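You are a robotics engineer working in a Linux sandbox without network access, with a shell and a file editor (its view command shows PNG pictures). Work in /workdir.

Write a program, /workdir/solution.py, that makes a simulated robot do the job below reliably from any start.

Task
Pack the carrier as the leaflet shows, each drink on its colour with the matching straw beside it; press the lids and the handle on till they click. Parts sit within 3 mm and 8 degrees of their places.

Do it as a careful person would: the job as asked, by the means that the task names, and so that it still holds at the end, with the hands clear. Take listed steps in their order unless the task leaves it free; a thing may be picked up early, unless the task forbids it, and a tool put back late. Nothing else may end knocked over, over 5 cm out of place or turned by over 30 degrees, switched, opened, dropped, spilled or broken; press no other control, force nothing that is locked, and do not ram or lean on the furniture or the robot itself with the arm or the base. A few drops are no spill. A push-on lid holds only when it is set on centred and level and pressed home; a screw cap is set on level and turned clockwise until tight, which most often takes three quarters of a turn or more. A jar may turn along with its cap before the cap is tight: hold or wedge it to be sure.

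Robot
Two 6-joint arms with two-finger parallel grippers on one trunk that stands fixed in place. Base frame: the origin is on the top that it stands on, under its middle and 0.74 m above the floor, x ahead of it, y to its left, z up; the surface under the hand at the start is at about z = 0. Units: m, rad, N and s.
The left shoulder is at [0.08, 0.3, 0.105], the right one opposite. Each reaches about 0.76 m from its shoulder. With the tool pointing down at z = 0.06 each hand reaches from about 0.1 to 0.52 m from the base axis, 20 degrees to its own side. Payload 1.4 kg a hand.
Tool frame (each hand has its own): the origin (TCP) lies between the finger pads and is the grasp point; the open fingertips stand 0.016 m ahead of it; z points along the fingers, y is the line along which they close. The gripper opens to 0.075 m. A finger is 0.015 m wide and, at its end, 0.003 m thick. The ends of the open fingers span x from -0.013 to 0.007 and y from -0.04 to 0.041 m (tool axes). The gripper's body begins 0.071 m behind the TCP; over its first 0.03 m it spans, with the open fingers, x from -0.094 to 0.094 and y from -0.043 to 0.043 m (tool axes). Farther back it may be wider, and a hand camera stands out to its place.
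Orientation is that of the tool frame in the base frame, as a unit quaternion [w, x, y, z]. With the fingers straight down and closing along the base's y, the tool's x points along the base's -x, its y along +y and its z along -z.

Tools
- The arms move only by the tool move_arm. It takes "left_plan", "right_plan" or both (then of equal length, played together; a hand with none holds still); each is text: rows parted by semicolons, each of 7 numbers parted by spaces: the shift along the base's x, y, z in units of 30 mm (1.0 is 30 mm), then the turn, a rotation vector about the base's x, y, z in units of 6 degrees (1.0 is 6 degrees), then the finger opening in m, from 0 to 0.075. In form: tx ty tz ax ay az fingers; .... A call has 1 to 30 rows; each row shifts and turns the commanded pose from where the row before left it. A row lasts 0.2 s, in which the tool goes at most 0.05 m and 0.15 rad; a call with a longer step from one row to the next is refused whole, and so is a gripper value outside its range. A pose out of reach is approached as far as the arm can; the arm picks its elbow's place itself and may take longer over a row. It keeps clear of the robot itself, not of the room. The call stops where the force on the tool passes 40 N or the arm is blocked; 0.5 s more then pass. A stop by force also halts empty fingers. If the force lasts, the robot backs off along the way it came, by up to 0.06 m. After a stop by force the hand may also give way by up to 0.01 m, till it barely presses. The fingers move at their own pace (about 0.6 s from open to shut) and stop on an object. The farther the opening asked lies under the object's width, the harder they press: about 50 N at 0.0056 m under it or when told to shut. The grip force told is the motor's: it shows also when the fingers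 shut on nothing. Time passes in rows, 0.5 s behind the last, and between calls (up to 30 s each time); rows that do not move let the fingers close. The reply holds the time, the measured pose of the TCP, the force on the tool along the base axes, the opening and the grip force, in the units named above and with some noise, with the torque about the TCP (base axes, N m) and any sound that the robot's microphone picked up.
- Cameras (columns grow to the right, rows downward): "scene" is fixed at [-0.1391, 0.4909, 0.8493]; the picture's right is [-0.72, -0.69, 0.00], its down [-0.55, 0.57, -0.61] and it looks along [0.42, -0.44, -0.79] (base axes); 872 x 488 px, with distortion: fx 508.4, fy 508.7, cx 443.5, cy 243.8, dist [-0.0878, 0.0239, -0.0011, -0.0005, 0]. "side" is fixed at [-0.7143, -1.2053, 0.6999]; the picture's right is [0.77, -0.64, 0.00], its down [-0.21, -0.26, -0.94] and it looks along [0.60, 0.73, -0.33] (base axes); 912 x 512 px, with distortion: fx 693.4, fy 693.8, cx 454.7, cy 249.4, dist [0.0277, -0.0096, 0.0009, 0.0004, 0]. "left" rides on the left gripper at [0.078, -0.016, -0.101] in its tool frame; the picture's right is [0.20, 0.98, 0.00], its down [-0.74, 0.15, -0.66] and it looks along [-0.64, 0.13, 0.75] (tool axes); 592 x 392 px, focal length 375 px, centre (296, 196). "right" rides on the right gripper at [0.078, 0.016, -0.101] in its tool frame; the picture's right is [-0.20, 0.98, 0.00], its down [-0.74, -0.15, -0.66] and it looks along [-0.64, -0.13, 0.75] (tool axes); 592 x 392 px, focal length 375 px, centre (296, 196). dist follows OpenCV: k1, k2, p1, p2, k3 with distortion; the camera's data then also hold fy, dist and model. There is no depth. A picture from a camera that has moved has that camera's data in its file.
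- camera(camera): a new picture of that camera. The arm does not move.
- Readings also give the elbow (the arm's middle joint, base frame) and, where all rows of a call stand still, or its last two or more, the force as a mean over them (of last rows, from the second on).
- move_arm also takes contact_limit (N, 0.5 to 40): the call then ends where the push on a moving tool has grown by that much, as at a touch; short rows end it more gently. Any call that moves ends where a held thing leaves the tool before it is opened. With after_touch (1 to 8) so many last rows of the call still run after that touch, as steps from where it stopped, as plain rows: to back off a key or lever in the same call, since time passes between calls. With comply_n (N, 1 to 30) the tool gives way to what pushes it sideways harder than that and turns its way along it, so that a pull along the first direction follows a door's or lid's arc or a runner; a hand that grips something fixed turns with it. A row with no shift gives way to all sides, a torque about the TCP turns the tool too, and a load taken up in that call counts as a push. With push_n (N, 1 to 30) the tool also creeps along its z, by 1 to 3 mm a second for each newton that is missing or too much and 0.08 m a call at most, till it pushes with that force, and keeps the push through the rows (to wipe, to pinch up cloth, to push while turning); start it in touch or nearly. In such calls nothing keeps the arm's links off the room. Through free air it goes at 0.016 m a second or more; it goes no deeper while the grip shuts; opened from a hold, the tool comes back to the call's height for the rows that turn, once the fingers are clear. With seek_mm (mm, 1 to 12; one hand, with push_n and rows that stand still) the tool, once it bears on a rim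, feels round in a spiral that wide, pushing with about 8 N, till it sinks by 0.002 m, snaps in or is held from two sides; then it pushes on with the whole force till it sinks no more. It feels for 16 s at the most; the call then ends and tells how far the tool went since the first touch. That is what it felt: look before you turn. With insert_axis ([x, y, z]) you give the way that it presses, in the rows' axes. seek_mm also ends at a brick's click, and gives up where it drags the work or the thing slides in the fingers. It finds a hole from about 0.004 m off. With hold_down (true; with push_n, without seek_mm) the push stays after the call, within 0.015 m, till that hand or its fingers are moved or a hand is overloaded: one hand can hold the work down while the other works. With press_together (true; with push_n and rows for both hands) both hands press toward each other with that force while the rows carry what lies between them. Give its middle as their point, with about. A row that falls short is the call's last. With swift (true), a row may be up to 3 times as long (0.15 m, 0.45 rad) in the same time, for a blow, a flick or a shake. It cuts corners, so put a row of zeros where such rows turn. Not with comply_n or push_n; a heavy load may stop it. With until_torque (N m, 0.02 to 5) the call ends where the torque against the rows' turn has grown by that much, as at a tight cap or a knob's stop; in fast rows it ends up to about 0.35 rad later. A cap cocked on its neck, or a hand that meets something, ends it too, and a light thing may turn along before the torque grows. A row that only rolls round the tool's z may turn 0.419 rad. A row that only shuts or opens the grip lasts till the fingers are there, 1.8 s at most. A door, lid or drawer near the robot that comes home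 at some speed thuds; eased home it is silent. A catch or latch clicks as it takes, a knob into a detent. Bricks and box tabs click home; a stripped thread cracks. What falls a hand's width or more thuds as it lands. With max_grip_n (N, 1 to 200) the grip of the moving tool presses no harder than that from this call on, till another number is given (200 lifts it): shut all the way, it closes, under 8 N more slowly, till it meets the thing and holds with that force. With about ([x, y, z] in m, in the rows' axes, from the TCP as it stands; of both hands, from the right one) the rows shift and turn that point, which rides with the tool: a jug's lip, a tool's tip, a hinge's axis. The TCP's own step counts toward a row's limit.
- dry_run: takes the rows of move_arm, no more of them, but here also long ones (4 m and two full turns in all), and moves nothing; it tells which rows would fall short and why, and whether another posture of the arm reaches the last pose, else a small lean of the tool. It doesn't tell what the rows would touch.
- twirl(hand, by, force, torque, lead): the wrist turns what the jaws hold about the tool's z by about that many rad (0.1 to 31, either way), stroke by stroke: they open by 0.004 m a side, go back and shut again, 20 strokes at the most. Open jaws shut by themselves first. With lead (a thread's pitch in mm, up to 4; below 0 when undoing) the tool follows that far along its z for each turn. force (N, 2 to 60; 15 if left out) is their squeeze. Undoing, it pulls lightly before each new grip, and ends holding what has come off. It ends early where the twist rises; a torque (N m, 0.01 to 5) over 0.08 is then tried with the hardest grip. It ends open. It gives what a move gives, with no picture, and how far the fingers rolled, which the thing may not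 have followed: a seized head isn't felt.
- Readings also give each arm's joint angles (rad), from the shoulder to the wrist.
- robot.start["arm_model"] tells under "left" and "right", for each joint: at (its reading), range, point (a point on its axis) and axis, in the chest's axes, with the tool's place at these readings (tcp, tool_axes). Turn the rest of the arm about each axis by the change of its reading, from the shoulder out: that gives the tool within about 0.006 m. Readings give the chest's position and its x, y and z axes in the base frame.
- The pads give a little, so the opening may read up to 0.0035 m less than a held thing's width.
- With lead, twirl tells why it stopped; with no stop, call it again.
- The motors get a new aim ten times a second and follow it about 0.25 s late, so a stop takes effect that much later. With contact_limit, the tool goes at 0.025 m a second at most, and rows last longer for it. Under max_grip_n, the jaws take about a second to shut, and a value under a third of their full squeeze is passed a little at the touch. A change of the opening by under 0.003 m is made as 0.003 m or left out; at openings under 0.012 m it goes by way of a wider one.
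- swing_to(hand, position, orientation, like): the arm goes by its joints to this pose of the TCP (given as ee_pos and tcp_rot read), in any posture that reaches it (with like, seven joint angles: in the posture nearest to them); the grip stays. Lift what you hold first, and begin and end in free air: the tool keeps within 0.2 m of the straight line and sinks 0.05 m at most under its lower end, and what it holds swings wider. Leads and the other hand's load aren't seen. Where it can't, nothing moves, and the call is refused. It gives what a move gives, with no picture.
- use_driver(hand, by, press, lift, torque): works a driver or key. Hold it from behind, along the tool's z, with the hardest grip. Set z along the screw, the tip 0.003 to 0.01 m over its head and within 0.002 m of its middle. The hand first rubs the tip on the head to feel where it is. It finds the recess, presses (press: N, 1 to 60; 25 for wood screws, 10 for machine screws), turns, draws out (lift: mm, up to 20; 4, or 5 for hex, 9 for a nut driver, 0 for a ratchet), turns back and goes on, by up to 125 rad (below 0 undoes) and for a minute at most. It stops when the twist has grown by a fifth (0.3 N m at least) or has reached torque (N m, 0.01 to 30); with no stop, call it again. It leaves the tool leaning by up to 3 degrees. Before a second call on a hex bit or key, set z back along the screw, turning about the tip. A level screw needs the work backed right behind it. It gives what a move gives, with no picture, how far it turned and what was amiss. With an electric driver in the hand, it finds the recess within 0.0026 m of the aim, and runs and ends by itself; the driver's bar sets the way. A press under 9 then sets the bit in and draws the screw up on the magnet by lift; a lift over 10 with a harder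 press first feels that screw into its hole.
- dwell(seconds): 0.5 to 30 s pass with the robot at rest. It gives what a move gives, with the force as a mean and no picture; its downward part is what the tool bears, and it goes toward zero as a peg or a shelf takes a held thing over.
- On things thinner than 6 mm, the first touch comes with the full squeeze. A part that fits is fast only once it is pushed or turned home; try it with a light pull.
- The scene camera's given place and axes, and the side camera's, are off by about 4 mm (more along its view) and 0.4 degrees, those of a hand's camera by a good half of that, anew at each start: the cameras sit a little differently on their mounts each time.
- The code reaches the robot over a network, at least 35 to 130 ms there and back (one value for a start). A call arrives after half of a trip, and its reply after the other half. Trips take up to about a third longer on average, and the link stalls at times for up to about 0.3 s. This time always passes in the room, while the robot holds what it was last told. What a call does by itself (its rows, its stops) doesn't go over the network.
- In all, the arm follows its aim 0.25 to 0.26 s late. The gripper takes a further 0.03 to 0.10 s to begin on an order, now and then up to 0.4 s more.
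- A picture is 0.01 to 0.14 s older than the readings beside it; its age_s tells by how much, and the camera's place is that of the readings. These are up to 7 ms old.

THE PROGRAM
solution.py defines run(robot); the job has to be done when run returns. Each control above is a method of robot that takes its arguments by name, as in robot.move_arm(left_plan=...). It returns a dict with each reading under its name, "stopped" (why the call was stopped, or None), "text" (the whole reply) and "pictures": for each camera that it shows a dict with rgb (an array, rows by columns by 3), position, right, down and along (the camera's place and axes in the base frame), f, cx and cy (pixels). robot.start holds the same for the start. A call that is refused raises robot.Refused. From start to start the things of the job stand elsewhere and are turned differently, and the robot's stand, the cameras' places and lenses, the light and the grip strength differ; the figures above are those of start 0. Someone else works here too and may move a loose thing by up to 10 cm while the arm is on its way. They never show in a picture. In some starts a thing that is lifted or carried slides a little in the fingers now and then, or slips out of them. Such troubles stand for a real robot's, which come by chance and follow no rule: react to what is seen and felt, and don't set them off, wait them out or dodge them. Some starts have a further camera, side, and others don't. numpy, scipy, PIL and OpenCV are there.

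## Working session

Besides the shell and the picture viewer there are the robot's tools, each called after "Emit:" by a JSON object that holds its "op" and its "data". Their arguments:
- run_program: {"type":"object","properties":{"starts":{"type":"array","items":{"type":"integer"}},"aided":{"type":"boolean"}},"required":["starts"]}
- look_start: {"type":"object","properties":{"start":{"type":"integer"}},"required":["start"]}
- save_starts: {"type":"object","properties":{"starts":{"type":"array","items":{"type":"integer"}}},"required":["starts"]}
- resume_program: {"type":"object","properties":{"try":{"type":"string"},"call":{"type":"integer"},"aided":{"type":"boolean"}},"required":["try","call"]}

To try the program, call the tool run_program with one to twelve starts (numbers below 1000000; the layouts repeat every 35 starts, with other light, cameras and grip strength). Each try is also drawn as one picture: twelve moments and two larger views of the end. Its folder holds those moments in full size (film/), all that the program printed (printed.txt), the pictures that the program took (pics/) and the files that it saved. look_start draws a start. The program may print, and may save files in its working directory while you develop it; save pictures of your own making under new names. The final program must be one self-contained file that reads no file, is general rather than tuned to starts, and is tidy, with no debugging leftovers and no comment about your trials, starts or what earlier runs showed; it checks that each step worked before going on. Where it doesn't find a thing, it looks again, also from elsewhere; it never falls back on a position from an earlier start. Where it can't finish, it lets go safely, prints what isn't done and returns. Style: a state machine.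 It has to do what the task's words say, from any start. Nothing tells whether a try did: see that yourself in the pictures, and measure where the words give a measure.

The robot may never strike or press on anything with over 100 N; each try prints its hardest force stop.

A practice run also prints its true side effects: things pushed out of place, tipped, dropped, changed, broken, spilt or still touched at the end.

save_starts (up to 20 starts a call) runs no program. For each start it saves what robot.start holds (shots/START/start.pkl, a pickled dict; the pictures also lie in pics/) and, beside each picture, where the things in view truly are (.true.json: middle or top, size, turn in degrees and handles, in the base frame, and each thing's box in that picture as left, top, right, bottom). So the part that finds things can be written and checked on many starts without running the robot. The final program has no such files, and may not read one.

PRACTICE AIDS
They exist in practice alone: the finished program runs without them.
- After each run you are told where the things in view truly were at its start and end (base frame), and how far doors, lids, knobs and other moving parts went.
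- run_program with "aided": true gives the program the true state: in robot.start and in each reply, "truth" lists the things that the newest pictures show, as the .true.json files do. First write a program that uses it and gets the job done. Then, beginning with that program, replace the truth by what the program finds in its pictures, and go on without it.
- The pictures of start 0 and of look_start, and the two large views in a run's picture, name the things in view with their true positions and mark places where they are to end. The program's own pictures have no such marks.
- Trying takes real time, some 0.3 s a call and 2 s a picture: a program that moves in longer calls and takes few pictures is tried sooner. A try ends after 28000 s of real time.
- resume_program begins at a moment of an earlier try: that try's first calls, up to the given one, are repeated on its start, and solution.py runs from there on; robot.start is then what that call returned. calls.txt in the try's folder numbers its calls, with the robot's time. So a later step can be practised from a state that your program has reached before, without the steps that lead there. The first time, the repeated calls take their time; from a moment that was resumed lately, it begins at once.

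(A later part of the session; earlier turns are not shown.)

```bash
cd /workdir && cat src/p8_job.py
```

```text
# ---------------------------------------------------------------- the job

State = Enum("State", "RAISE SURVEY CHOOSE APPROACH GRASP LIFT CARRY ALIGN INSERT PRESS WITHDRAW RELEASE CHECK RECOVER LET_GO INSPECT FINISH DONE")
TABLE_GRID = np.array([(x, y, z) for x in np.arange(0.1, 0.52, 0.04) for y in np.arange(-0.6, 0.75, 0.04) for z in (0.0, 0.09)])
LID_SEAT = 78.5 * MM
HOVER = 0.014                       # over a seat's rim at the end of a carry
MOST_STRAIN, LEAST_PRESS = 0.26, 17    # rad that a joint's aim may lead; N under which nothing clicks
MOST_SETBACKS, MOST_LOOKS = 10, 40      # for one task; for one part that isn't found


@dataclass(eq=False)
class Task:
    """One seat to fill: the step of the leaflet and the parts that would do."""
    name: str
    step: int
    parts: list
    seat: Seat
    clicked: Thing = None
    setbacks: int = 0

    def __post_init__(self):
        for part in self.parts:
            part.seats.append(self.seat)


def leaflet():
    """All parts, and the tasks that the leaflet sets."""
    carrier = Thing("carrier", CARRIER)
    drinks = {colour: Thing(f"{colour} drink", drink(colour)) for colour in COLOURS}
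    lids = [Thing(f"lid {k + 1}", LID) for k in range(len(COLOURS))]

    def into_carrier(step_number, thing, place):
        return Task(thing.name, step_number, [thing], Seat(carrier, pose(np.array([*place, FLOOR]) * MM), thing.kind.depth))

    tasks = [into_carrier(2, drinks[colour], WELLS[colour]) for colour in COLOURS]
    tasks += [Task(f"lid of the {colour} drink", 3, lids, Seat(drinks[colour], pose(LID_SEAT * UP), LID.depth)) for colour in COLOURS]
    tasks += [into_carrier(4, Thing("bottle", BOTTLE), (107, 0)), into_carrier(4, Thing("ice pack", PACK), (0, 0))]
    tasks += [into_carrier(5, Thing(f"{colour} straw", straw(colour)), SOCKETS[colour]) for colour in COLOURS]
    tasks += [into_carrier(6, Thing("handle", HANDLE), (0, 0))]
    return [carrier] + list(dict.fromkeys(part for task in tasks for part in task.parts)), tasks


def tolerance(shift_mm, turn_deg):
    """The matrix that scales an error so that it is one at these sizes."""
    return np.sqrt(inverse(spread(shift_mm, turn_deg)))


class Job:
    """The state machine. Each state is a method that returns the next state."""

    def __init__(self, robot):
        self.arms = [Arm(robot, side) for side in JOINT_SIGN]
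        things, self.tasks = leaflet()
        self.belief = Belief(self.arms, things)
        self.pilot = Pilot(self.belief)
        self.carrier = self.belief.carrier
        self.times_seen = np.zeros(len(TABLE_GRID))
        self.task = self.part = self.plan = self.arm = self.goal = None
        self.spin = np.eye(4)               # how the part is turned in its seat
        self.lift = 0.0
        self.entries = self.troubles = 0    # with the present grip
        self.stray_setbacks = self.inspections = 0

    def run(self, state=State.RAISE):
        while state is not State.DONE:
            try:
                state = getattr(self, f"on_{state.name.lower()}")()
            except Blocked as trouble:
                state = self.setback(trouble)
        for task in self.tasks:
            if not self.done(task):
                print(f"not done: {task.name}")

    # ---- helpers

    def setback(self, why, then=State.RECOVER):
        print(f"{self.task.name if self.task else 'looking round'}: {why}")
        self.troubles += 1
        if self.task:
            self.task.setbacks += 1
        else:
            self.stray_setbacks += 1
        return then if max(self.troubles, self.stray_setbacks) < 2 * MOST_SETBACKS else State.DONE

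    def sits(self, part, seat):
        sideways, up, tilt = self.belief.offset(part, seat)
        return sideways < 5 * MM and up < max(5 * MM, 0.4 * seat.depth) and tilt < 8 * DEG

    def done(self, task):
        return any(part.parent is task.seat.host and not part.missing and (task.clicked is part if part.kind.press else self.sits(part, task.seat))
                   for part in task.parts)

    def spare_parts(self, task):
        """The parts that a task could be done with now."""
        host = task.seat.host
        ready = host.local is not None and not host.missing and (host is self.carrier or host.parent is self.carrier)
        return [part for part in task.parts if ready and part.local is not None and not part.missing and part.parent in (None, host)]

    def holding(self):
        return self.part is not None and self.part.parent is self.arm and self.arm.gripped > 0

    def clicked(self):
        if self.part.kind.press and self.goal is self.task.seat and "snap" in self.arm.heard:
            self.task.clicked = self.part
        return self.task.clicked is self.part

    def entered(self):
        """Whether the part in the hand has gone down into its goal."""
        sideways, up, tilt = self.belief.offset(self.part, self.goal)
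        upright = self.belief.where(self.part)[2, 2] > np.cos(6 * DEG)
        return up < max(3.6 * MM, 0.3 * self.goal.depth) and (self.goal.host is None or sideways < 4 * MM and tilt < 5 * DEG and upright)

    def other_arm(self):
        return next(arm for arm in self.arms if arm is not self.arm)

    def grasp_pose(self, back=0.0):
        return self.belief.where(self.part) @ self.plan.hold @ pose(-back * UP)

    def in_hand(self):
        return inverse(self.belief.where(self.arm)) @ self.belief.where(self.part)

    def seat_pose(self, height):
        """The tool's pose with the part that high over its goal."""
        return pose(height * UP) @ self.belief.where(self.goal) @ self.spin @ inverse(self.in_hand())

    def entry_pose(self):
        """The tool's pose just over the goal's rim, from which a dip takes the part in squarely."""
        return self.pilot.before_dip(self.arm, self.seat_pose(self.goal.depth - 2 * MM), self.in_hand()[:3, 3], 7 * MM)

    def look_at(self, parts):
        """Looks at parts from a new place."""
        targets = np.vstack([apply(self.belief.where(part), part.kind.skin[RANDOM.integers(len(part.kind.skin), size=30)]) for part in parts])
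        self.pilot.inspect(self.arms, targets, (0.17, 0.32))

    def in_doubt(self):
        return self.goal.host is not None and norm(self.belief.doubt(self.part, self.goal.host)[:2]) > 0.9 * MM

    def look_from_aside(self):
        """Has the free hand look at the held part's foot, across the other camera's line of sight."""
        targets = apply(self.belief.where(self.part), self.part.kind.foot)
        self.pilot.inspect([self.other_arm()], targets, (0.15, 0.3), shuns=unit(targets.mean(0) - self.belief.camera(self.arm)[:3, 3]))
        self.pilot.park(self.other_arm())

    def interest(self, wanted):
        """How much a look at each point of the table's grid is worth."""
        def near(things, radius):
            places = np.array([self.belief.where(thing)[:3, 3] for thing in things]).reshape(-1, 1, 3)
            return np.exp(-0.5 * (norm((TABLE_GRID - places)[..., :2], axis=2) / radius) ** 2).max(0, initial=0)

        if self.carrier.local is None:
            return np.exp(-np.abs(TABLE_GRID - [0.35, 0.1, 0]).sum(1) / 0.1) * 0.3 ** self.times_seen
        loose = [thing for thing in self.belief.known() if thing.parent is None and thing is not self.carrier]
        missing = [thing for thing in wanted if thing.missing]
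        worth = 0.01 + any(thing.local is None for thing in wanted) * (0.15 + near(loose, 0.07))
        worth += 3 * near(missing, 0.06) + 0.3 * near(missing, 0.2)
        worth += 3 * near([thing for thing in wanted if thing.local is not None and not thing.missing], 0.03)
        return worth * 0.3 ** self.times_seen

    # ---- states

    def on_raise(self):
        for arm in self.arms:
            arm.follow([arm.q - 0.5 * np.eye(6)[1]], LADEN)
            arm.set_jaws(OPEN)
        return State.SURVEY

    def on_survey(self):
        """Looks round until every part has been seen twice, and the carrier by both hands."""
        idle = [arm for arm in self.arms if self.pilot.load(arm) is None]
        blind = [arm for arm in idle if not self.belief.carrier_views[arm]]
        for thing in self.belief.things:
            thing.vain_looks = thing.vain_looks + 1 if not thing.found or thing is self.carrier and blind else 0
        wanted = [thing for thing in self.belief.things if 0 < thing.vain_looks <= MOST_LOOKS]
        self.pilot.floor = TALLEST if wanted else 0.0
        if not wanted:
            self.times_seen[:] = 0
            return State.CHOOSE
        if blind and self.carrier in wanted and self.carrier.local is not None and not self.carrier.missing:
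            seen = self.pilot.inspect(blind, apply(self.belief.where(self.carrier), CARRIER.rims["rim"][0][::8]), (0.2, 0.32))
        else:
            seen = self.pilot.inspect(idle, TABLE_GRID, (0.24, 0.38), self.interest(wanted))
        if seen:
            self.times_seen += self.belief.sees(*seen, TABLE_GRID)
        return State.SURVEY

    def on_choose(self):
        """Picks the next seat of the leaflet's current step, and the best way to fill it."""
        if self.holding():
            return State.CARRY
        self.task = self.part = None
        waiting = [task for task in self.tasks if task.setbacks < MOST_SETBACKS and self.spare_parts(task) and not self.done(task)]
        if not waiting:
            return State.INSPECT
        self.task = min(waiting, key=lambda task: (task.step, task.setbacks // 3, -self.belief.where(task.seat)[0, 3]))
        self.part = min(self.spare_parts(self.task), key=lambda part: self.belief.offset(part, self.task.seat)[0])
        self.plan = best_plan(self.belief, self.part, self.task.seat, whim=0.5 * max(0, self.task.setbacks - 1))
        self.troubles = 0
        if self.plan is None:
            return self.setback("no grip reaches both the part and its seat", State.SURVEY)
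        self.arm, self.goal = self.plan.arm, self.plan.goal
        self.belief.heed = [self.carrier, self.part, self.task.seat.host]
        return State.APPROACH

    def on_approach(self):
        """Brings the open fingers round the part, looking again at each stage."""
        arm, part = self.arm, self.part
        planned, first_look = self.belief.where(part), self.belief.looks + 1
        self.pilot.park(self.other_arm())
        arm.set_jaws(jaw_room(self.plan.grip))
        if not self.pilot.travel(arm, self.pilot.space(arm).joints(self.grasp_pose(BACK_OFF))):
            return self.setback("no way to the part", State.SURVEY)
        for back in (0.03, 0.0):
            self.belief.look(arm)
            part.missing |= back == 0 and part.parent is None and part.seen_at < first_look
            if part.missing or norm(apply(self.belief.where(part) - planned, part.kind.skin), axis=1).max() > 0.02:
                return self.setback("the part isn't where it was")
            if self.done(self.task):
                return State.RECOVER
            self.pilot.slide(arm, self.grasp_pose(back))
        return State.GRASP

    def on_grasp(self):
        arm, part, grip = self.arm, self.part, self.plan.grip
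        self.belief.look(arm)
        if norm(self.pilot.error(arm, self.grasp_pose(), np.zeros(3))[:3]) > 0.018:
            return self.setback("the part isn't between the fingers")
        axes = np.kron(np.eye(2), self.grasp_pose()[:3, :3].T)
        self.pilot.settle(arm, self.grasp_pose(), np.zeros(3), tolerance((1.8, 1.0, 1.8), (1.2, 3, 1.2)) @ axes)
        arm.set_jaws(0, part.kind.squeeze)
        if abs(arm.opening / MM - grip.width) > 6:
            part.missing = True
            return self.setback(f"the fingers closed to {arm.opening / MM:.0f} mm")
        resting = part.parent is self.goal.host and part.kind.press and self.sits(part, self.goal)
        self.spin = about(UP, np.pi * (self.belief.where(part)[:3, 0] @ self.belief.where(self.goal)[:3, 0] < 0))
        if part.kind.round:
            self.spin = about(UP, twist_of(inverse(self.belief.where(self.goal)) @ self.belief.where(part))[5])
        self.lift = lift_height(part)
        self.belief.leave_stand(part)
        self.belief.take(part, arm, grip)
        arm.gripped, arm.heard, self.task.clicked, self.entries, self.troubles = arm.opening, "", None, 0, 0
        return State.PRESS if resting else State.LIFT

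    def on_lift(self):
        self.pilot.slide(self.arm, pose(self.lift * UP) @ self.belief.where(self.arm))
        self.belief.look(self.arm)
        return State.CARRY

    def on_carry(self):
        """Takes the part to just over its goal, turned the way that leaves the hand most room."""
        if self.troubles >= 3 or self.carrier.missing:
            self.goal = self.part.home
        self.pilot.park(self.other_arm())
        space = Space(self.belief, self.arm, self.arm.opening + JAW_ROOM / 2, ignore=[self.part])
        turns, height = spins(self.part.kind), self.goal.depth + HOVER
        costs = space.effort(pick_stages(self.belief.where(self.goal) @ turns @ inverse(self.in_hand()), height), least=0.0)
        for k in np.argsort(costs)[:4]:
            self.spin = turns[k]
            if np.isfinite(costs[k]) and self.pilot.travel(self.arm, space.joints(self.seat_pose(height))):
                self.entries = 0
                return State.ALIGN
        return self.setback("no way to the seat")

    def on_align(self):
        """Measures the part against its goal, with the other hand's camera too if need be, and centres it over the rim."""
        arm, part, goal = self.arm, self.part, self.goal
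        self.belief.look(arm)
        sideways, _, tilt = self.belief.offset(part, goal)
        if self.carrier.missing or goal.host and goal.host.missing or sideways > 0.02 or tilt > 12 * DEG:
            return self.setback("the part isn't over its seat")
        self.pilot.slide(arm, self.entry_pose())
        self.belief.look(arm)
        if self.in_doubt() or self.entries > 0:
            self.look_from_aside()
        dither = pose(RANDOM.normal(size=3) * [1, 1, 0] * 0.8 * MM * (self.entries > 1))
        scale = tolerance((0.8, 0.8, 2.5), (1.5, 1.5, 10 if part.kind.round else 0.8))
        self.entries += 1
        left_over = self.pilot.settle(arm, dither @ self.entry_pose(), self.in_hand()[:3, 3], scale, tries=12)
        return State.INSERT if left_over < 1.5 + 0.5 * self.entries else State.WITHDRAW

    def on_insert(self):
        arm, part, goal = self.arm, self.part, self.goal
        self.pilot.dip(arm, self.in_hand()[:3, 3], self.belief.offset(part, goal)[1] - max(goal.depth - 14 * MM, -2 * MM))
        if goal.depth > 0.01 and self.belief.offset(part, goal)[1] < goal.depth - 4 * MM:
            self.pilot.slide(arm, self.seat_pose(-3 * MM), SLOW / 2)
        self.belief.look(arm)
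        if not self.entered() and self.in_doubt():
            self.look_from_aside()
        if not self.entered():
            return State.WITHDRAW
        return State.PRESS if part.kind.press and goal is self.task.seat else State.RELEASE

    def on_press(self):
        """Presses ever harder until the click. Without one the part is let go, so that it settles, and is gripped anew."""
        arm = self.arm
        start, strain = arm.aim.copy(), self.pilot.strain(arm, self.in_hand()[:3, 3], -UP)
        most = min(self.part.kind.press, MOST_STRAIN / np.abs(strain).max())
        steps_left = 2
        for level in np.linspace(0.25, 1, 7) * most if most > LEAST_PRESS else []:
            arm.send(np.linspace(arm.aim, start + level * strain, 4)[1:])
            steps_left -= self.clicked()
            if not steps_left:
                break
        arm.relax()
        if self.clicked():
            return State.RELEASE
        self.belief.look(arm)
        return State.RELEASE if self.entered() else State.WITHDRAW

    def on_withdraw(self):
        """Lifts a part off the rim for another try; a drink that it has tilted drops back."""
        goal = self.goal
        self.pilot.slide(self.arm, pose((goal.depth + HOVER - self.belief.offset(self.part, goal)[1]) * UP) @ self.belief.where(self.arm))
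        if goal.host and goal.host.seats:
            self.belief.give(goal.host, goal.host.seats[0])
        return State.ALIGN if self.entries < 4 else self.setback("the part doesn't go in")

    def on_release(self):
        arm = self.arm
        self.belief.give(self.part, self.goal)
        arm.set_jaws(arm.opening + JAW_ROOM * (0.6 if self.goal.host else 1), self.part.kind.squeeze)
        self.pilot.slide(arm, self.belief.where(arm) @ pose(-BACK_OFF * UP))
        return State.CHECK

    def on_check(self):
        """Sees that the part is where it was left."""
        first_look = self.belief.looks + 1
        self.belief.look(self.arm)
        for _ in range(2):
            if self.part.seen_at < first_look:
                self.look_at([self.part])
        if self.done(self.task):
            return State.SURVEY
        if self.goal is not self.task.seat or self.sits(self.part, self.goal) and not self.part.missing:
            return self.setback("set down, to be gripped anew", State.SURVEY)
        return self.setback("the part doesn't sit in its place", State.SURVEY)

    def on_recover(self):
        """Gets the hand clear after trouble."""
        if self.part is None:
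            return State.SURVEY
        arm = self.arm
        arm.relax()
        if self.holding() and self.clicked():
            return State.RELEASE
        if self.holding() and self.troubles >= 6:
            return State.LET_GO
        if self.holding():
            self.pilot.ease(arm, max(0.01, self.goal.depth + HOVER - self.belief.offset(self.part, self.goal)[1]) * UP)
            return State.SURVEY
        if self.part.parent is arm:
            self.belief.lose(self.part)
        arm.set_jaws(max(jaw_room(self.plan.grip), arm.opening + JAW_ROOM / 2))
        self.pilot.ease(arm, -BACK_OFF * self.belief.where(arm)[:3, 2])
        return State.SURVEY

    def on_let_go(self):
        """Lowers a part that can't be brought anywhere as far as it goes, and leaves it there."""
        if self.troubles < 8:
            self.pilot.ease(self.arm, -0.2 * UP)
        self.arm.set_jaws(jaw_room(self.plan.grip))
        return State.RECOVER

    def on_inspect(self):
        """Looks the packed carrier over once more."""
        self.belief.heed, first_look = self.belief.things, self.belief.looks + 1
        done = [task for task in self.tasks if self.done(task)]
        self.inspections += 1
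        for _ in range(4):
            unseen = [thing for thing in self.belief.things if thing.parent is not None and thing.seen_at < first_look]
            if unseen:
                self.look_at(unseen)
        return State.FINISH if self.inspections > 2 or all(self.done(task) for task in done) else State.SURVEY

    def on_finish(self):
        for arm in self.arms:
            self.pilot.park(arm)
        return State.DONE


def run(robot):
    Job(robot).run()
```

```bash
cd /workdir && cat src/p1_geometry.py src/p2_parts.py src/p4_arm.py
```

```text
"""Pack the drinks carrier as its leaflet shows.

The hand cameras' pictures are matched against outlines of the known parts. One Kalman filter turns
the matches into the poses of all parts and a calibration of both arms. Grips and routes are planned
against that belief, and a state machine takes the parts in the leaflet's order, checking each step.
Lengths are in metres and angles in radians, except where a table says millimetres or degrees.
"""
import contextlib
import itertools
from dataclasses import dataclass, field
from enum import Enum

import cv2
import numpy as np
from scipy.ndimage import gaussian_filter1d, maximum_filter1d
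from scipy.spatial import ConvexHull, cKDTree
from scipy.spatial.transform import Rotation

MM = 0.001
DEG = np.pi / 180
X_AXIS, Y_AXIS, UP = np.eye(3)
RANDOM = np.random.default_rng(0)
norm = np.linalg.norm
inverse = np.linalg.inv


# ---------------------------------------------------------------- poses and solids

def pose(place=(0, 0, 0), turn=(0, 0, 0)):
    """4x4 poses from places and rotation vectors."""
    place, turn = np.broadcast_arrays(np.asarray(place, float), np.asarray(turn, float))
    result = np.zeros(place.shape[:-1] + (4, 4))
    result[..., :3, :3] = Rotation.from_rotvec(np.array(turn).reshape(-1, 3)).as_matrix().reshape(place.shape + (3,))
    result[..., :3, 3] = place
    result[..., 3, 3] = 1
    return result


def frame(x, y, z, place):
    """4x4 poses from three axes and a place."""
    result = np.zeros(np.shape(place)[:-1] + (4, 4))
    result[..., :3, :] = np.stack(np.broadcast_arrays(x, y, z, place), -1)
    result[..., 3, 3] = 1
    return result


def about(axis, angles):
    return pose(turn=np.multiply.outer(angles, axis))


def step(twist):
    return pose(twist[..., :3], twist[..., 3:])


def twist_of(change):
    return np.r_[change[:3, 3], Rotation.from_matrix(change[:3, :3]).as_rotvec()]


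def apply(where, points):
    return points @ np.swapaxes(where[..., :3, :3], -1, -2) + where[..., None, :3, 3]


def adjoint(where):
    """Carries a twist (shift, turn) from the frame `where` into its parent frame."""
    axes = where[:3, :3]
    return np.block([[axes, np.cross(where[:3, 3], axes.T).T], [np.zeros((3, 3)), axes]])


def step_rates(parent, twist):
    """The twists in the outer frame that the six numbers of `twist` give the pose parent @ step(twist)."""
    return np.c_[adjoint(parent)[:, :3], adjoint(parent @ pose(twist[:3], twist[3:] / 2))[:, 3:]]


def unit(vectors):
    return vectors / np.maximum(norm(vectors, axis=-1, keepdims=True), 1e-12)


def spread(shift_mm, turn_deg):
    """Covariance of a twist."""
    return np.diag(np.r_[np.broadcast_to(shift_mm, 3) * MM, np.broadcast_to(turn_deg, 3) * DEG] ** 2)


def thinned(points, spacing):
    """Indices of one point from each cell of a grid."""
    return np.sort(np.unique(np.floor(points / spacing).astype(int), axis=0, return_index=True)[1])


class Solid:
    """A convex body: its corners, bounding planes and points spread over its skin. One with a colour is
    looked for in pictures; `look` tells how its outline shows, if not by that colour ("" for not at all)."""

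    def __init__(self, corners_mm, colour=None, look=None):
        self.colour, self.look = colour, colour if look is None else look
        self.corners = np.asarray(corners_mm, float) * MM
        hull = ConvexHull(self.corners)
        faces = self.corners[hull.simplices]
        areas = norm(np.cross(faces[:, 1] - faces[:, 0], faces[:, 2] - faces[:, 0]), axis=1)
        bevels = unit(np.array([n for n in itertools.product((0, -1, 1), repeat=3) if any(n)], float))
        normals = []
        for normal in np.vstack([hull.equations[np.argsort(-areas)[:100], :3], bevels]):
            if not normals or (np.array(normals) @ normal).max() < 0.975:
                normals.append(normal)
        self.normals = np.array(normals)
        self.offsets = (self.corners @ self.normals.T).max(0)
        self.middle = (self.corners.min(0) + self.corners.max(0)) / 2
        self.radius = norm(self.corners - self.middle, axis=1).max()
        count = int(areas.sum() / (4 * MM) ** 2)
        shares = RANDOM.dirichlet([0.5] * 3, count)[..., None]
        skin = np.vstack([self.corners, (faces[RANDOM.choice(len(faces), count, p=areas / areas.sum())] * shares).sum(1)])
        self.skin = skin[thinned(skin - self.middle, 9 * MM)]

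    def gap(self, points):
        """How far the points lie outside (never more than their true distance)."""
        return (points @ self.normals.T - self.offsets).max(-1)

    def crossed(self, start, ends, grow=0.0, reach=1.0):
        """Whether the lines from start to the ends, scaled by reach, pass through the body."""
        outside = self.normals @ start - self.offsets - grow
        rate = (ends - start) @ self.normals.T
        at = -outside / np.where(np.abs(rate) < 1e-12, 1e-12, rate)
        return np.where(rate < 0, at, 0).max(1) < np.where(rate >= 0, at, reach).min(1).clip(None, reach)


def lathe(profile, colour=None, look=None, at=(0, 0)):
    """A round solid from (radius, height) pairs in mm."""
    angles = np.arange(48) * 2 * np.pi / 48
    return Solid([(at[0] + r * np.cos(a), at[1] + r * np.sin(a), z) for r, z in profile for a in angles], colour, look)


def block(low, high, rounding=0.0, colour=None, look=None):
    """A box between two corners in mm, its edges rounded by one radius or one for each axis."""
    low, high = np.array(low, float) + rounding, np.array(high, float) - rounding
    octant = np.unique(unit(np.array([n for n in itertools.product((0, 1, 2), repeat=3) if any(n)], float)), axis=0)
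    corners = [np.where(side, high + octant * rounding, low - octant * rounding) for side in itertools.product((0, 1), repeat=3)]
    return Solid(np.unique(np.vstack(corners).round(3), axis=0), colour, look)


def loop(middle, half, rounding):
    """Points and outward normals, about 3 mm apart, round a level rounded rectangle given in mm."""
    angles = np.arange(64) * 2 * np.pi / 64 + np.pi / 64
    ways = np.c_[np.cos(angles), np.sin(angles)]
    corners = np.sign(ways) * (np.array(half, float) - rounding) + ways * rounding
    corners = np.vstack([corners, corners[:1]])
    run = np.r_[0, norm(np.diff(corners, axis=0), axis=1).cumsum()]
    at = np.linspace(0, run[-1], int(run[-1] / 3), endpoint=False)
    here, ahead, behind = (np.stack([np.interp(at + d, run, c, period=run[-1]) for c in corners.T], 1) for d in (0, 0.5, -0.5))
    return (np.c_[here, 0 * at] + middle) * MM, unit(np.cross(np.c_[ahead - behind, 0 * at], UP))


# ---------------------------------------------------------------- the arms' build

UPPER_ARM, FOREARM, FOREARM_RISE, WRIST, HAND, CRANK, SHOULDER_OUT = 0.264, 0.245, 0.06, 0.074, 0.1663, 0.044, 0.02
JOINTS = [0, 1, 3, 4, 5, 6]
JOINT_ZERO = np.array([0, 0, 0, 0, np.pi / 2, 0])
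JOINT_SIGN = {"left": np.array([-1, 1, 1, 1, 1, -1]), "right": np.array([1, 1, 1, 1, -1, 1])}


def forward(q):
    """Tool poses over the arm's base, and the joints' axes and places, for joint angles of any batch shape."""
    sin, cos = np.sin(q)[..., None], np.cos(q)[..., None]
    out = cos[..., 0, :] * X_AXIS + sin[..., 0, :] * Y_AXIS
    side = np.cross(UP, out)

    def pitched(angle):
        return np.sin(angle)[..., None] * out + np.cos(angle)[..., None] * UP

    _, upper, fore, wrist = np.moveaxis(np.cumsum(q[..., :4] * [0, 1, 1, 1], -1), -1, 0)
    shoulder = SHOULDER_OUT * out
    elbow = shoulder + UPPER_ARM * pitched(upper)
    bend = elbow + FOREARM * pitched(fore) + FOREARM_RISE * pitched(fore - np.pi / 2)
    swivel = bend + WRIST * pitched(wrist)
    under = pitched(wrist + np.pi / 2)
    z = cos[..., 4, :] * pitched(wrist) + sin[..., 4, :] * side
    x = cos[..., 5, :] * under + sin[..., 5, :] * np.cross(z, under)
    axes = np.stack([UP + 0 * out, side, side, side, -under, z], -2)
    places = np.stack([0 * out, shoulder, elbow, bend, swivel, swivel], -2)
    return frame(x, np.cross(z, x), z, swivel + HAND * z + CRANK * x), axes, places


def backward(tool):
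    """Joint angles for tool poses over the arm's base; NaN where out of reach."""
    x, z = tool[..., :3, 0], tool[..., :3, 2]
    swivel = tool[..., :3, 3] - HAND * z - CRANK * x
    heading = np.arctan2(swivel[..., 1], swivel[..., 0])
    out = np.stack([np.cos(heading), np.sin(heading), 0 * heading], -1)
    wrist = np.pi / 2 + np.arctan2(-z[..., 2], (z * out).sum(-1))
    ahead = (swivel * out).sum(-1) - SHOULDER_OUT - WRIST * np.sin(wrist)
    above = swivel[..., 2] - WRIST * np.cos(wrist)
    span = np.hypot(FOREARM, FOREARM_RISE)
    folded = (ahead ** 2 + above ** 2 - UPPER_ARM ** 2 - span ** 2) / (2 * UPPER_ARM * span)
    fold = np.arccos(np.where(np.abs(folded) < 0.98, folded, np.nan))
    upper = np.arctan2(ahead, above) - np.arctan2(span * np.sin(fold), UPPER_ARM + span * np.cos(fold))
    elbow = fold + np.arctan2(FOREARM_RISE, FOREARM)
    under = np.cos(wrist)[..., None] * out - np.sin(wrist)[..., None] * UP
    swing = np.arcsin(np.clip((z * np.cross(UP, out)).sum(-1), -1, 1))
    roll = np.arctan2((x * np.cross(z, under)).sum(-1), (x * under).sum(-1))
    return np.stack([heading, upper, elbow, wrist - upper - elbow, swing, roll], -1)


def weight_torque(q):
    """Rough torque of the arm's own weight on each joint, by which the links sag."""
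    tool, axes, places = forward(q)
    loads = [(1, 1.2, places[..., 1:3, :].mean(-2)), (2, 1.0, places[..., 2:4, :].mean(-2)), (3, 0.4, places[..., 4, :]),
             (4, 0.4, places[..., 5, :]), (5, 0.7, (tool @ [0.05, 0, -0.1, 1])[..., :3])]
    return sum((np.arange(6) <= joint) * mass * 9.81 * (np.cross(UP, at[..., None, :] - places) * axes).sum(-1)
               for joint, mass, at in loads)


# ---------------------------------------------------------------- the hand and the parts (mm)

OPEN = 0.075
CAMERA_PLACE, CAMERA_ALONG = np.array([0.078, -0.0162, -0.101]), unit(np.array([-0.6427, 0.1332, 0.7544]))
FINGER_CUTS = [(14.9, 6.4, -4.2, 0, 2.8), (2.2, 7.5, -15.9, 0, 2.9), (-12.7, 6.9, -29.2, 0.8, 7.4), (-55.1, 6.8, -66.2, 3.2, 25.2),
               (-71, 7.5, -66, 3.2, 24.8)]
HEEL_CUTS = [(-24, -30, -46, 1, 12), (-49, -30, -95, 3, 24), (-71, -30, -95, 3, 25)]


def camera_mount(side):
    mirror = [1, 1 if side == "left" else -1, 1]
    along = CAMERA_ALONG * mirror
    right = unit(np.cross(UP, along)) * -1
    return frame(right, np.cross(along, right), along, CAMERA_PLACE * mirror)


def finger(sign, cuts):
    """A piece of a finger, from cuts (z, x near, x far, y inner, y outer)."""
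    return Solid([(x, sign * y, z) for z, *xs, inner, outer in cuts for x in xs for y in (inner, outer)], "grey")


def palm(side):
    """Rail, motor, the camera's strut and the camera."""
    y = -16 if side == "left" else 16
    return [block((-95, -45, -105), (4, 45, -69)), lathe([(33, -100), (33, -190)], at=(-44, 0)),
            block((-20, y - 8, -125), (70, y + 8, -103)), block((60, y - 16, -124), (95, y + 16, -85), 5)]


FINGERS = {sign: [finger(sign, cuts) for cuts in (FINGER_CUTS[:3], FINGER_CUTS[2:])] for sign in (-1, 1)}
HEELS = {sign: finger(sign, HEEL_CUTS) for sign in (-1, 1)}
PALMS = {side: palm(side) for side in JOINT_SIGN}

COLOURS = {"green": (1, 1), "blue": (1, -1), "yellow": (-1, -1), "pink": (-1, 1)}
FLOOR, TRAY = 7.7, 3.0
WELLS = {colour: (61 * x, 43 * y) for colour, (x, y) in COLOURS.items()}
SOCKETS = {colour: (111 * x, 66 * y) for colour, (x, y) in COLOURS.items()}
RIMS = ([((*at, 26.7), (26.7, 26.7), 26.7) for at in WELLS.values()] + [((*at, 43), (9.1, 9.1), 9.1) for at in SOCKETS.values()]
        + [((107, 0, 22.6), (17.1, 17.1), 17.1), ((0, 0, 24.7), (14.1, 38.1), 5.5)] + [((0, y, 22.8), (9.95, 8.9), 5.2) for y in (-68, 68)])


def ring(middle, half, rounding):
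    x, y, z = middle
    points = loop((x, y, 0), np.add(half, 1), rounding + 1)[0] / MM
    return Solid(np.vstack([points, points + z * UP]))


@dataclass(eq=False)
class Grip:
    """A place to hold a part (mm), the axis that the fingers close along, the width there, and how much it is disliked."""
    point: tuple
    axis: np.ndarray
    width: float
    cost: float = 0.0


@dataclass(eq=False)
class Kind:
    """A sort of part. Its frame has the origin under its middle and z up; the first solid is the one searched for."""
    name: str
    solids: list
    grips: list = field(default_factory=list)
    round: bool = True
    squeeze: float = 25.0                        # N
    max_tilt: float = 50 * DEG                   # while carried
    easy_lean: float = 35 * DEG                  # of the hand that holds it
    depth: float = 0.0                           # how far it goes down into its seat
    press: float = 0.0                           # N to press it home, if it clicks
    stand: list = field(default_factory=list)    # the sleeves it is handed out in
    rims: dict = field(default_factory=dict)     # level edges that are no part of its silhouette
    marks: dict = field(default_factory=dict)    # points of another colour

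    def __post_init__(self):
        self.skin = np.vstack([solid.skin for solid in self.solids])
        self.foot = self.skin[self.skin[:, 2] < 25 * MM]


def circles(*rings):
    """Points and outward normals of level circles, each given as (radius, height)."""
    return [np.vstack(column) for column in zip(*(loop((0, 0, z), (r, r), r) for r, z in rings))]


def drink(colour):
    solids = [lathe([(21.5, 1.1), (26.5, 76)], colour, "plain"), lathe([(26.5, 76), (27, 81.4)]), lathe([(20, 80), (23, 85)])]
    rims = {"plain": circles((26.1, 81.4)), "richer": circles((22.2, 21.2), (24.1, 51.15)), "paler": circles((22.9, 33.6), (24.8, 62.55))}
    return Kind("drink", solids, [Grip((0, 0, 72), Y_AXIS, 52)], squeeze=15, max_tilt=12 * DEG, depth=19 * MM, rims=rims)


def straw(colour):
    return Kind("straw", [lathe([(6, 0), (6, 150)], colour)], [Grip((0, 0, z), Y_AXIS, 12, (z - 70) / 100) for z in (70, 85, 100, 115, 135)],
                squeeze=15, depth=35.3 * MM, stand=[lathe([(9.9, 0.3), (9.9, 30.2)], "grey")])


LID = Kind("lid", [lathe([(29.6, 0), (29.6, 8.3)], "white", "grey"), lathe([(21, 8), (17.8, 22.2)], "white", "grey")],
           [Grip((0, 0, z), Y_AXIS, 39, (z - 25) / 10) for z in (25.5, 28)], easy_lean=28 * DEG, depth=6 * MM, press=32,
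           rims={"lit face": circles((17.8, 22.2), (29.7, 8.1))})
BOTTLE = Kind("bottle", [lathe([(14, 0), (14, 51), (10.5, 59)], "brown", "plain"), lathe([(9, 59.6), (9, 70.6), (7.8, 71.8)], "white", "grey")],
              [Grip((0, 0, 53), Y_AXIS, 28), Grip((0, 0, 76), Y_AXIS, 18, 1.0)], depth=15 * MM)
PACK = Kind("ice pack", [block((-11.2, -35.3, 0), (11.2, 35.3, 70), 5.5, "blue")], [Grip((0, 0, z), X_AXIS, 22, (z - 58) / 20) for z in (58, 68)],
            round=False, depth=17 * MM)
HANDLE = Kind("handle", [block((-9.2, -75, 125), (9.2, 75, 142.5), 5.3, "orange")]
              + [block((-7, y - 6, 0), (7, y + 6, 132), (2, 2, 0), "orange") for y in (-68, 68)],
              [Grip((0, y, 134), X_AXIS, 18, (y / 35) ** 2) for y in (0, -25, 25, -50, 50)] + [Grip((0, y, 134), UP, 17, 1 + (y / 35) ** 2) for y in (0, -30, 30)],
              round=False, squeeze=200, depth=15 * MM, press=34, stand=[block((-11, y - 10, 0), (11, y + 10, 13)) for y in (-68, 68)])
CARRIER = Kind("carrier", [block((-129, -84, 0), (129, 84, 21.5), (11, 11, 0), "teal", "")] + [ring(*rim) for rim in RIMS], round=False,
               rims={"rim": [np.vstack(column) for column in zip(*(loop(*rim) for rim in RIMS))], "teal": loop((0, 0, 22), (128.6, 83.6), 11)},
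               marks={colour: loop((*at, FLOOR), (8, 8), 8)[0] for colour, at in WELLS.items()})


# ---------------------------------------------------------------- driving an arm

STIFFNESS = np.array([80, 80, 80, 10, 10, 10])
FRICTION_LAG = np.array([0.005, 0.006, 0.004, 0.011, 0.010, 0.008])
LOAD_LAG = np.array([0, 0.002, 0.002, 0, 0, 0])      # more for each N m that a joint bears
LEAST_SLIP = np.array([0.003, 0.004, 0.007, 0.005, 0.003, 0.004])
ROW_TIME, ROW_SHIFT, ROW_TURN = 0.2, 0.03, 6 * DEG


def friction_lag(q):
    return FRICTION_LAG + LOAD_LAG * np.abs(weight_torque(q))


class Blocked(Exception):
    """A move was stopped or refused."""


class Arm:
    """One arm, steered in the joint angles that it reads. Friction keeps each joint behind its aim, so the aim
    leads the goal by that lag in the direction of travel, plus a bias that is learnt as the arm moves."""

    def __init__(self, robot, side):
        self.robot, self.side = robot, side
        model = robot.start["arm_model"][side]
        self.base = np.multiply(model["point"][0], [1, 1, 0]) + robot.start["chest position"]
        self.limits = np.sort((np.array(model["range"])[JOINTS].T - JOINT_ZERO) * JOINT_SIGN[side], axis=0)
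        self.mount = camera_mount(side)
        self.bias = -LOAD_LAG
        self.jaws, self.heard = OPEN, ""
        self.gripped = 0.0      # the opening on a held part
        self.read(robot.start)
        self.aim = self.q.copy()

    def read(self, reply):
        self.reply = reply
        self.q = (np.array(reply[f"{self.side}_joint angles"])[JOINTS] - JOINT_ZERO) * JOINT_SIGN[self.side]
        tool, axes, places = forward(self.q)
        levers = np.cross(axes, tool[:3, 3] - places).T
        miss = reply[f"{self.side}_ee_pos"] - self.base - tool[:3, 3]
        self.q += levers.T @ np.linalg.solve(levers @ levers.T + 0.01 * np.eye(3), miss)
        self.opening = reply[f"{self.side}_opening"]

    def shoot(self):
        picture = self.robot.camera(camera=self.side)["pictures"][self.side]
        camera = frame(picture["right"], picture["down"], picture["along"], picture["position"] - self.base)
        q = backward(camera @ inverse(self.mount))
        if np.isfinite(q).all():
            self.q = q
        return picture

    def send(self, aims, **options):
        """Plays joint aims, one to a row unless that would be too long a step."""
        knots = np.vstack([self.aim, np.clip(aims, self.limits[0] + 0.004, self.limits[1] - 0.004)])
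        tools = forward(knots)[0]
        sizes = np.maximum(norm(np.diff(tools[:, :3, 3], axis=0), axis=1) / 0.045, norm(np.diff(tools[:, :3, :3], axis=0), axis=(1, 2)) / 0.19)
        aims = np.vstack([np.linspace(a, b, int(size) + 2)[1:] for a, b, size in zip(knots, knots[1:], sizes)])
        for first in range(0, len(aims), 30):
            batch = aims[first:first + 30]
            tools = forward(np.vstack([self.aim, batch]))[0]
            shifts = np.diff(tools[:, :3, 3], axis=0) / ROW_SHIFT
            turns = Rotation.from_matrix(tools[1:, :3, :3] @ tools[:-1, :3, :3].swapaxes(1, 2)).as_rotvec() / ROW_TURN
            rows = ";".join(" ".join(f"{number:.5f}" for number in (*row, self.jaws)) for row in np.c_[shifts, turns])
            try:
                reply = self.robot.move_arm(**{f"{self.side}_plan": rows}, **options)
            except self.robot.Refused as refusal:
                raise Blocked(f"the {self.side} arm refused a move: {refusal}") from None
            self.read(reply)
            self.heard += reply["text"]
            self.aim = self.q.copy() if reply["stopped"] else batch[-1]
            if self.opening < self.gripped - 6 * MM:
                self.gripped = 0.0
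                raise Blocked("the part has left the fingers")
            if reply["stopped"]:
                raise Blocked(f"the {self.side} arm {reply['stopped']}")
            if "out of reach" in reply["text"]:
                self.aim_here()
                raise Blocked(f"the {self.side} arm fell short")

    def aim_here(self):
        """Rows are steps from the last aim. Where that is in doubt, this makes the arm's own pose its aim."""
        position, orientation, like = (self.reply[f"{self.side}_{name}"] for name in ("ee_pos", "tcp_rot", "joint angles"))
        self.aim = self.q.copy()
        with contextlib.suppress(self.robot.Refused):
            self.read(self.robot.swing_to(hand=self.side, position=list(position), orientation=list(orientation), like=list(like)))

    def follow(self, path, speed, rest=1):
        """Goes along a path of joint angles, starting and ending gently."""
        knots = np.vstack([self.q, path])
        fine = np.vstack([np.linspace(a, b, 12, endpoint=False) for a, b in zip(knots, knots[1:])] + [knots[-1]])
        tools = forward(fine)[0]
        lengths = np.max([norm(np.diff(tools[:, :3, 3], axis=0), axis=1), 0.2 * norm(np.diff(tools[:, :3, :3], axis=0), axis=(1, 2)),
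                          0.25 * np.abs(np.diff(fine, axis=0)).max(1)], axis=0)
        run = np.r_[0, (lengths + 1e-9).cumsum()]
        count = int(run[-1] / (speed * ROW_TIME)) + 1
        pace = np.convolve(np.ones(count), [1, 1, 1] if count > 2 else [1])
        goals = np.stack([np.interp(pace.cumsum() / pace.sum() * run[-1], run, joint) for joint in fine.T], 1)
        aims, last, lead = [], self.q, self.aim - self.q
        for goal, lag in zip(goals, friction_lag(goals)):
            moving = np.abs(goal - last) > 0.002
            lead = np.where(moving, self.bias + lag * np.sign(goal - last), lead)
            last = np.where(moving, goal, last)
            aims.append(last + lead)
        self.send(np.array(aims + aims[-1:] * rest))

    def creep(self, change):
        """Turns the joints with a non-zero change by about that much, and learns from how far they went."""
        goal, way = self.q + change, np.sign(change)
        lag = friction_lag(goal) * way
        aim = goal + self.bias + lag
        aim = np.where((aim - self.aim) * way > LEAST_SLIP, aim, self.aim + LEAST_SLIP * way)
        self.send(aim[None])
        slipped = (self.q - goal + change) * way > 0.002
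        self.bias += 0.3 * slipped * (aim - self.q - lag - self.bias).clip(-0.012, 0.012)

    def relax(self):
        """Takes the strain off the joints where they are."""
        self.send(np.linspace(self.aim, self.q + self.bias, int(np.abs(self.aim - self.q).max() / 0.02) + 2)[1:])

    def set_jaws(self, opening, force=200):
        self.jaws, self.gripped = float(np.clip(opening, 0, OPEN)), 0.0
        self.send(self.aim[None], max_grip_n=force)
```

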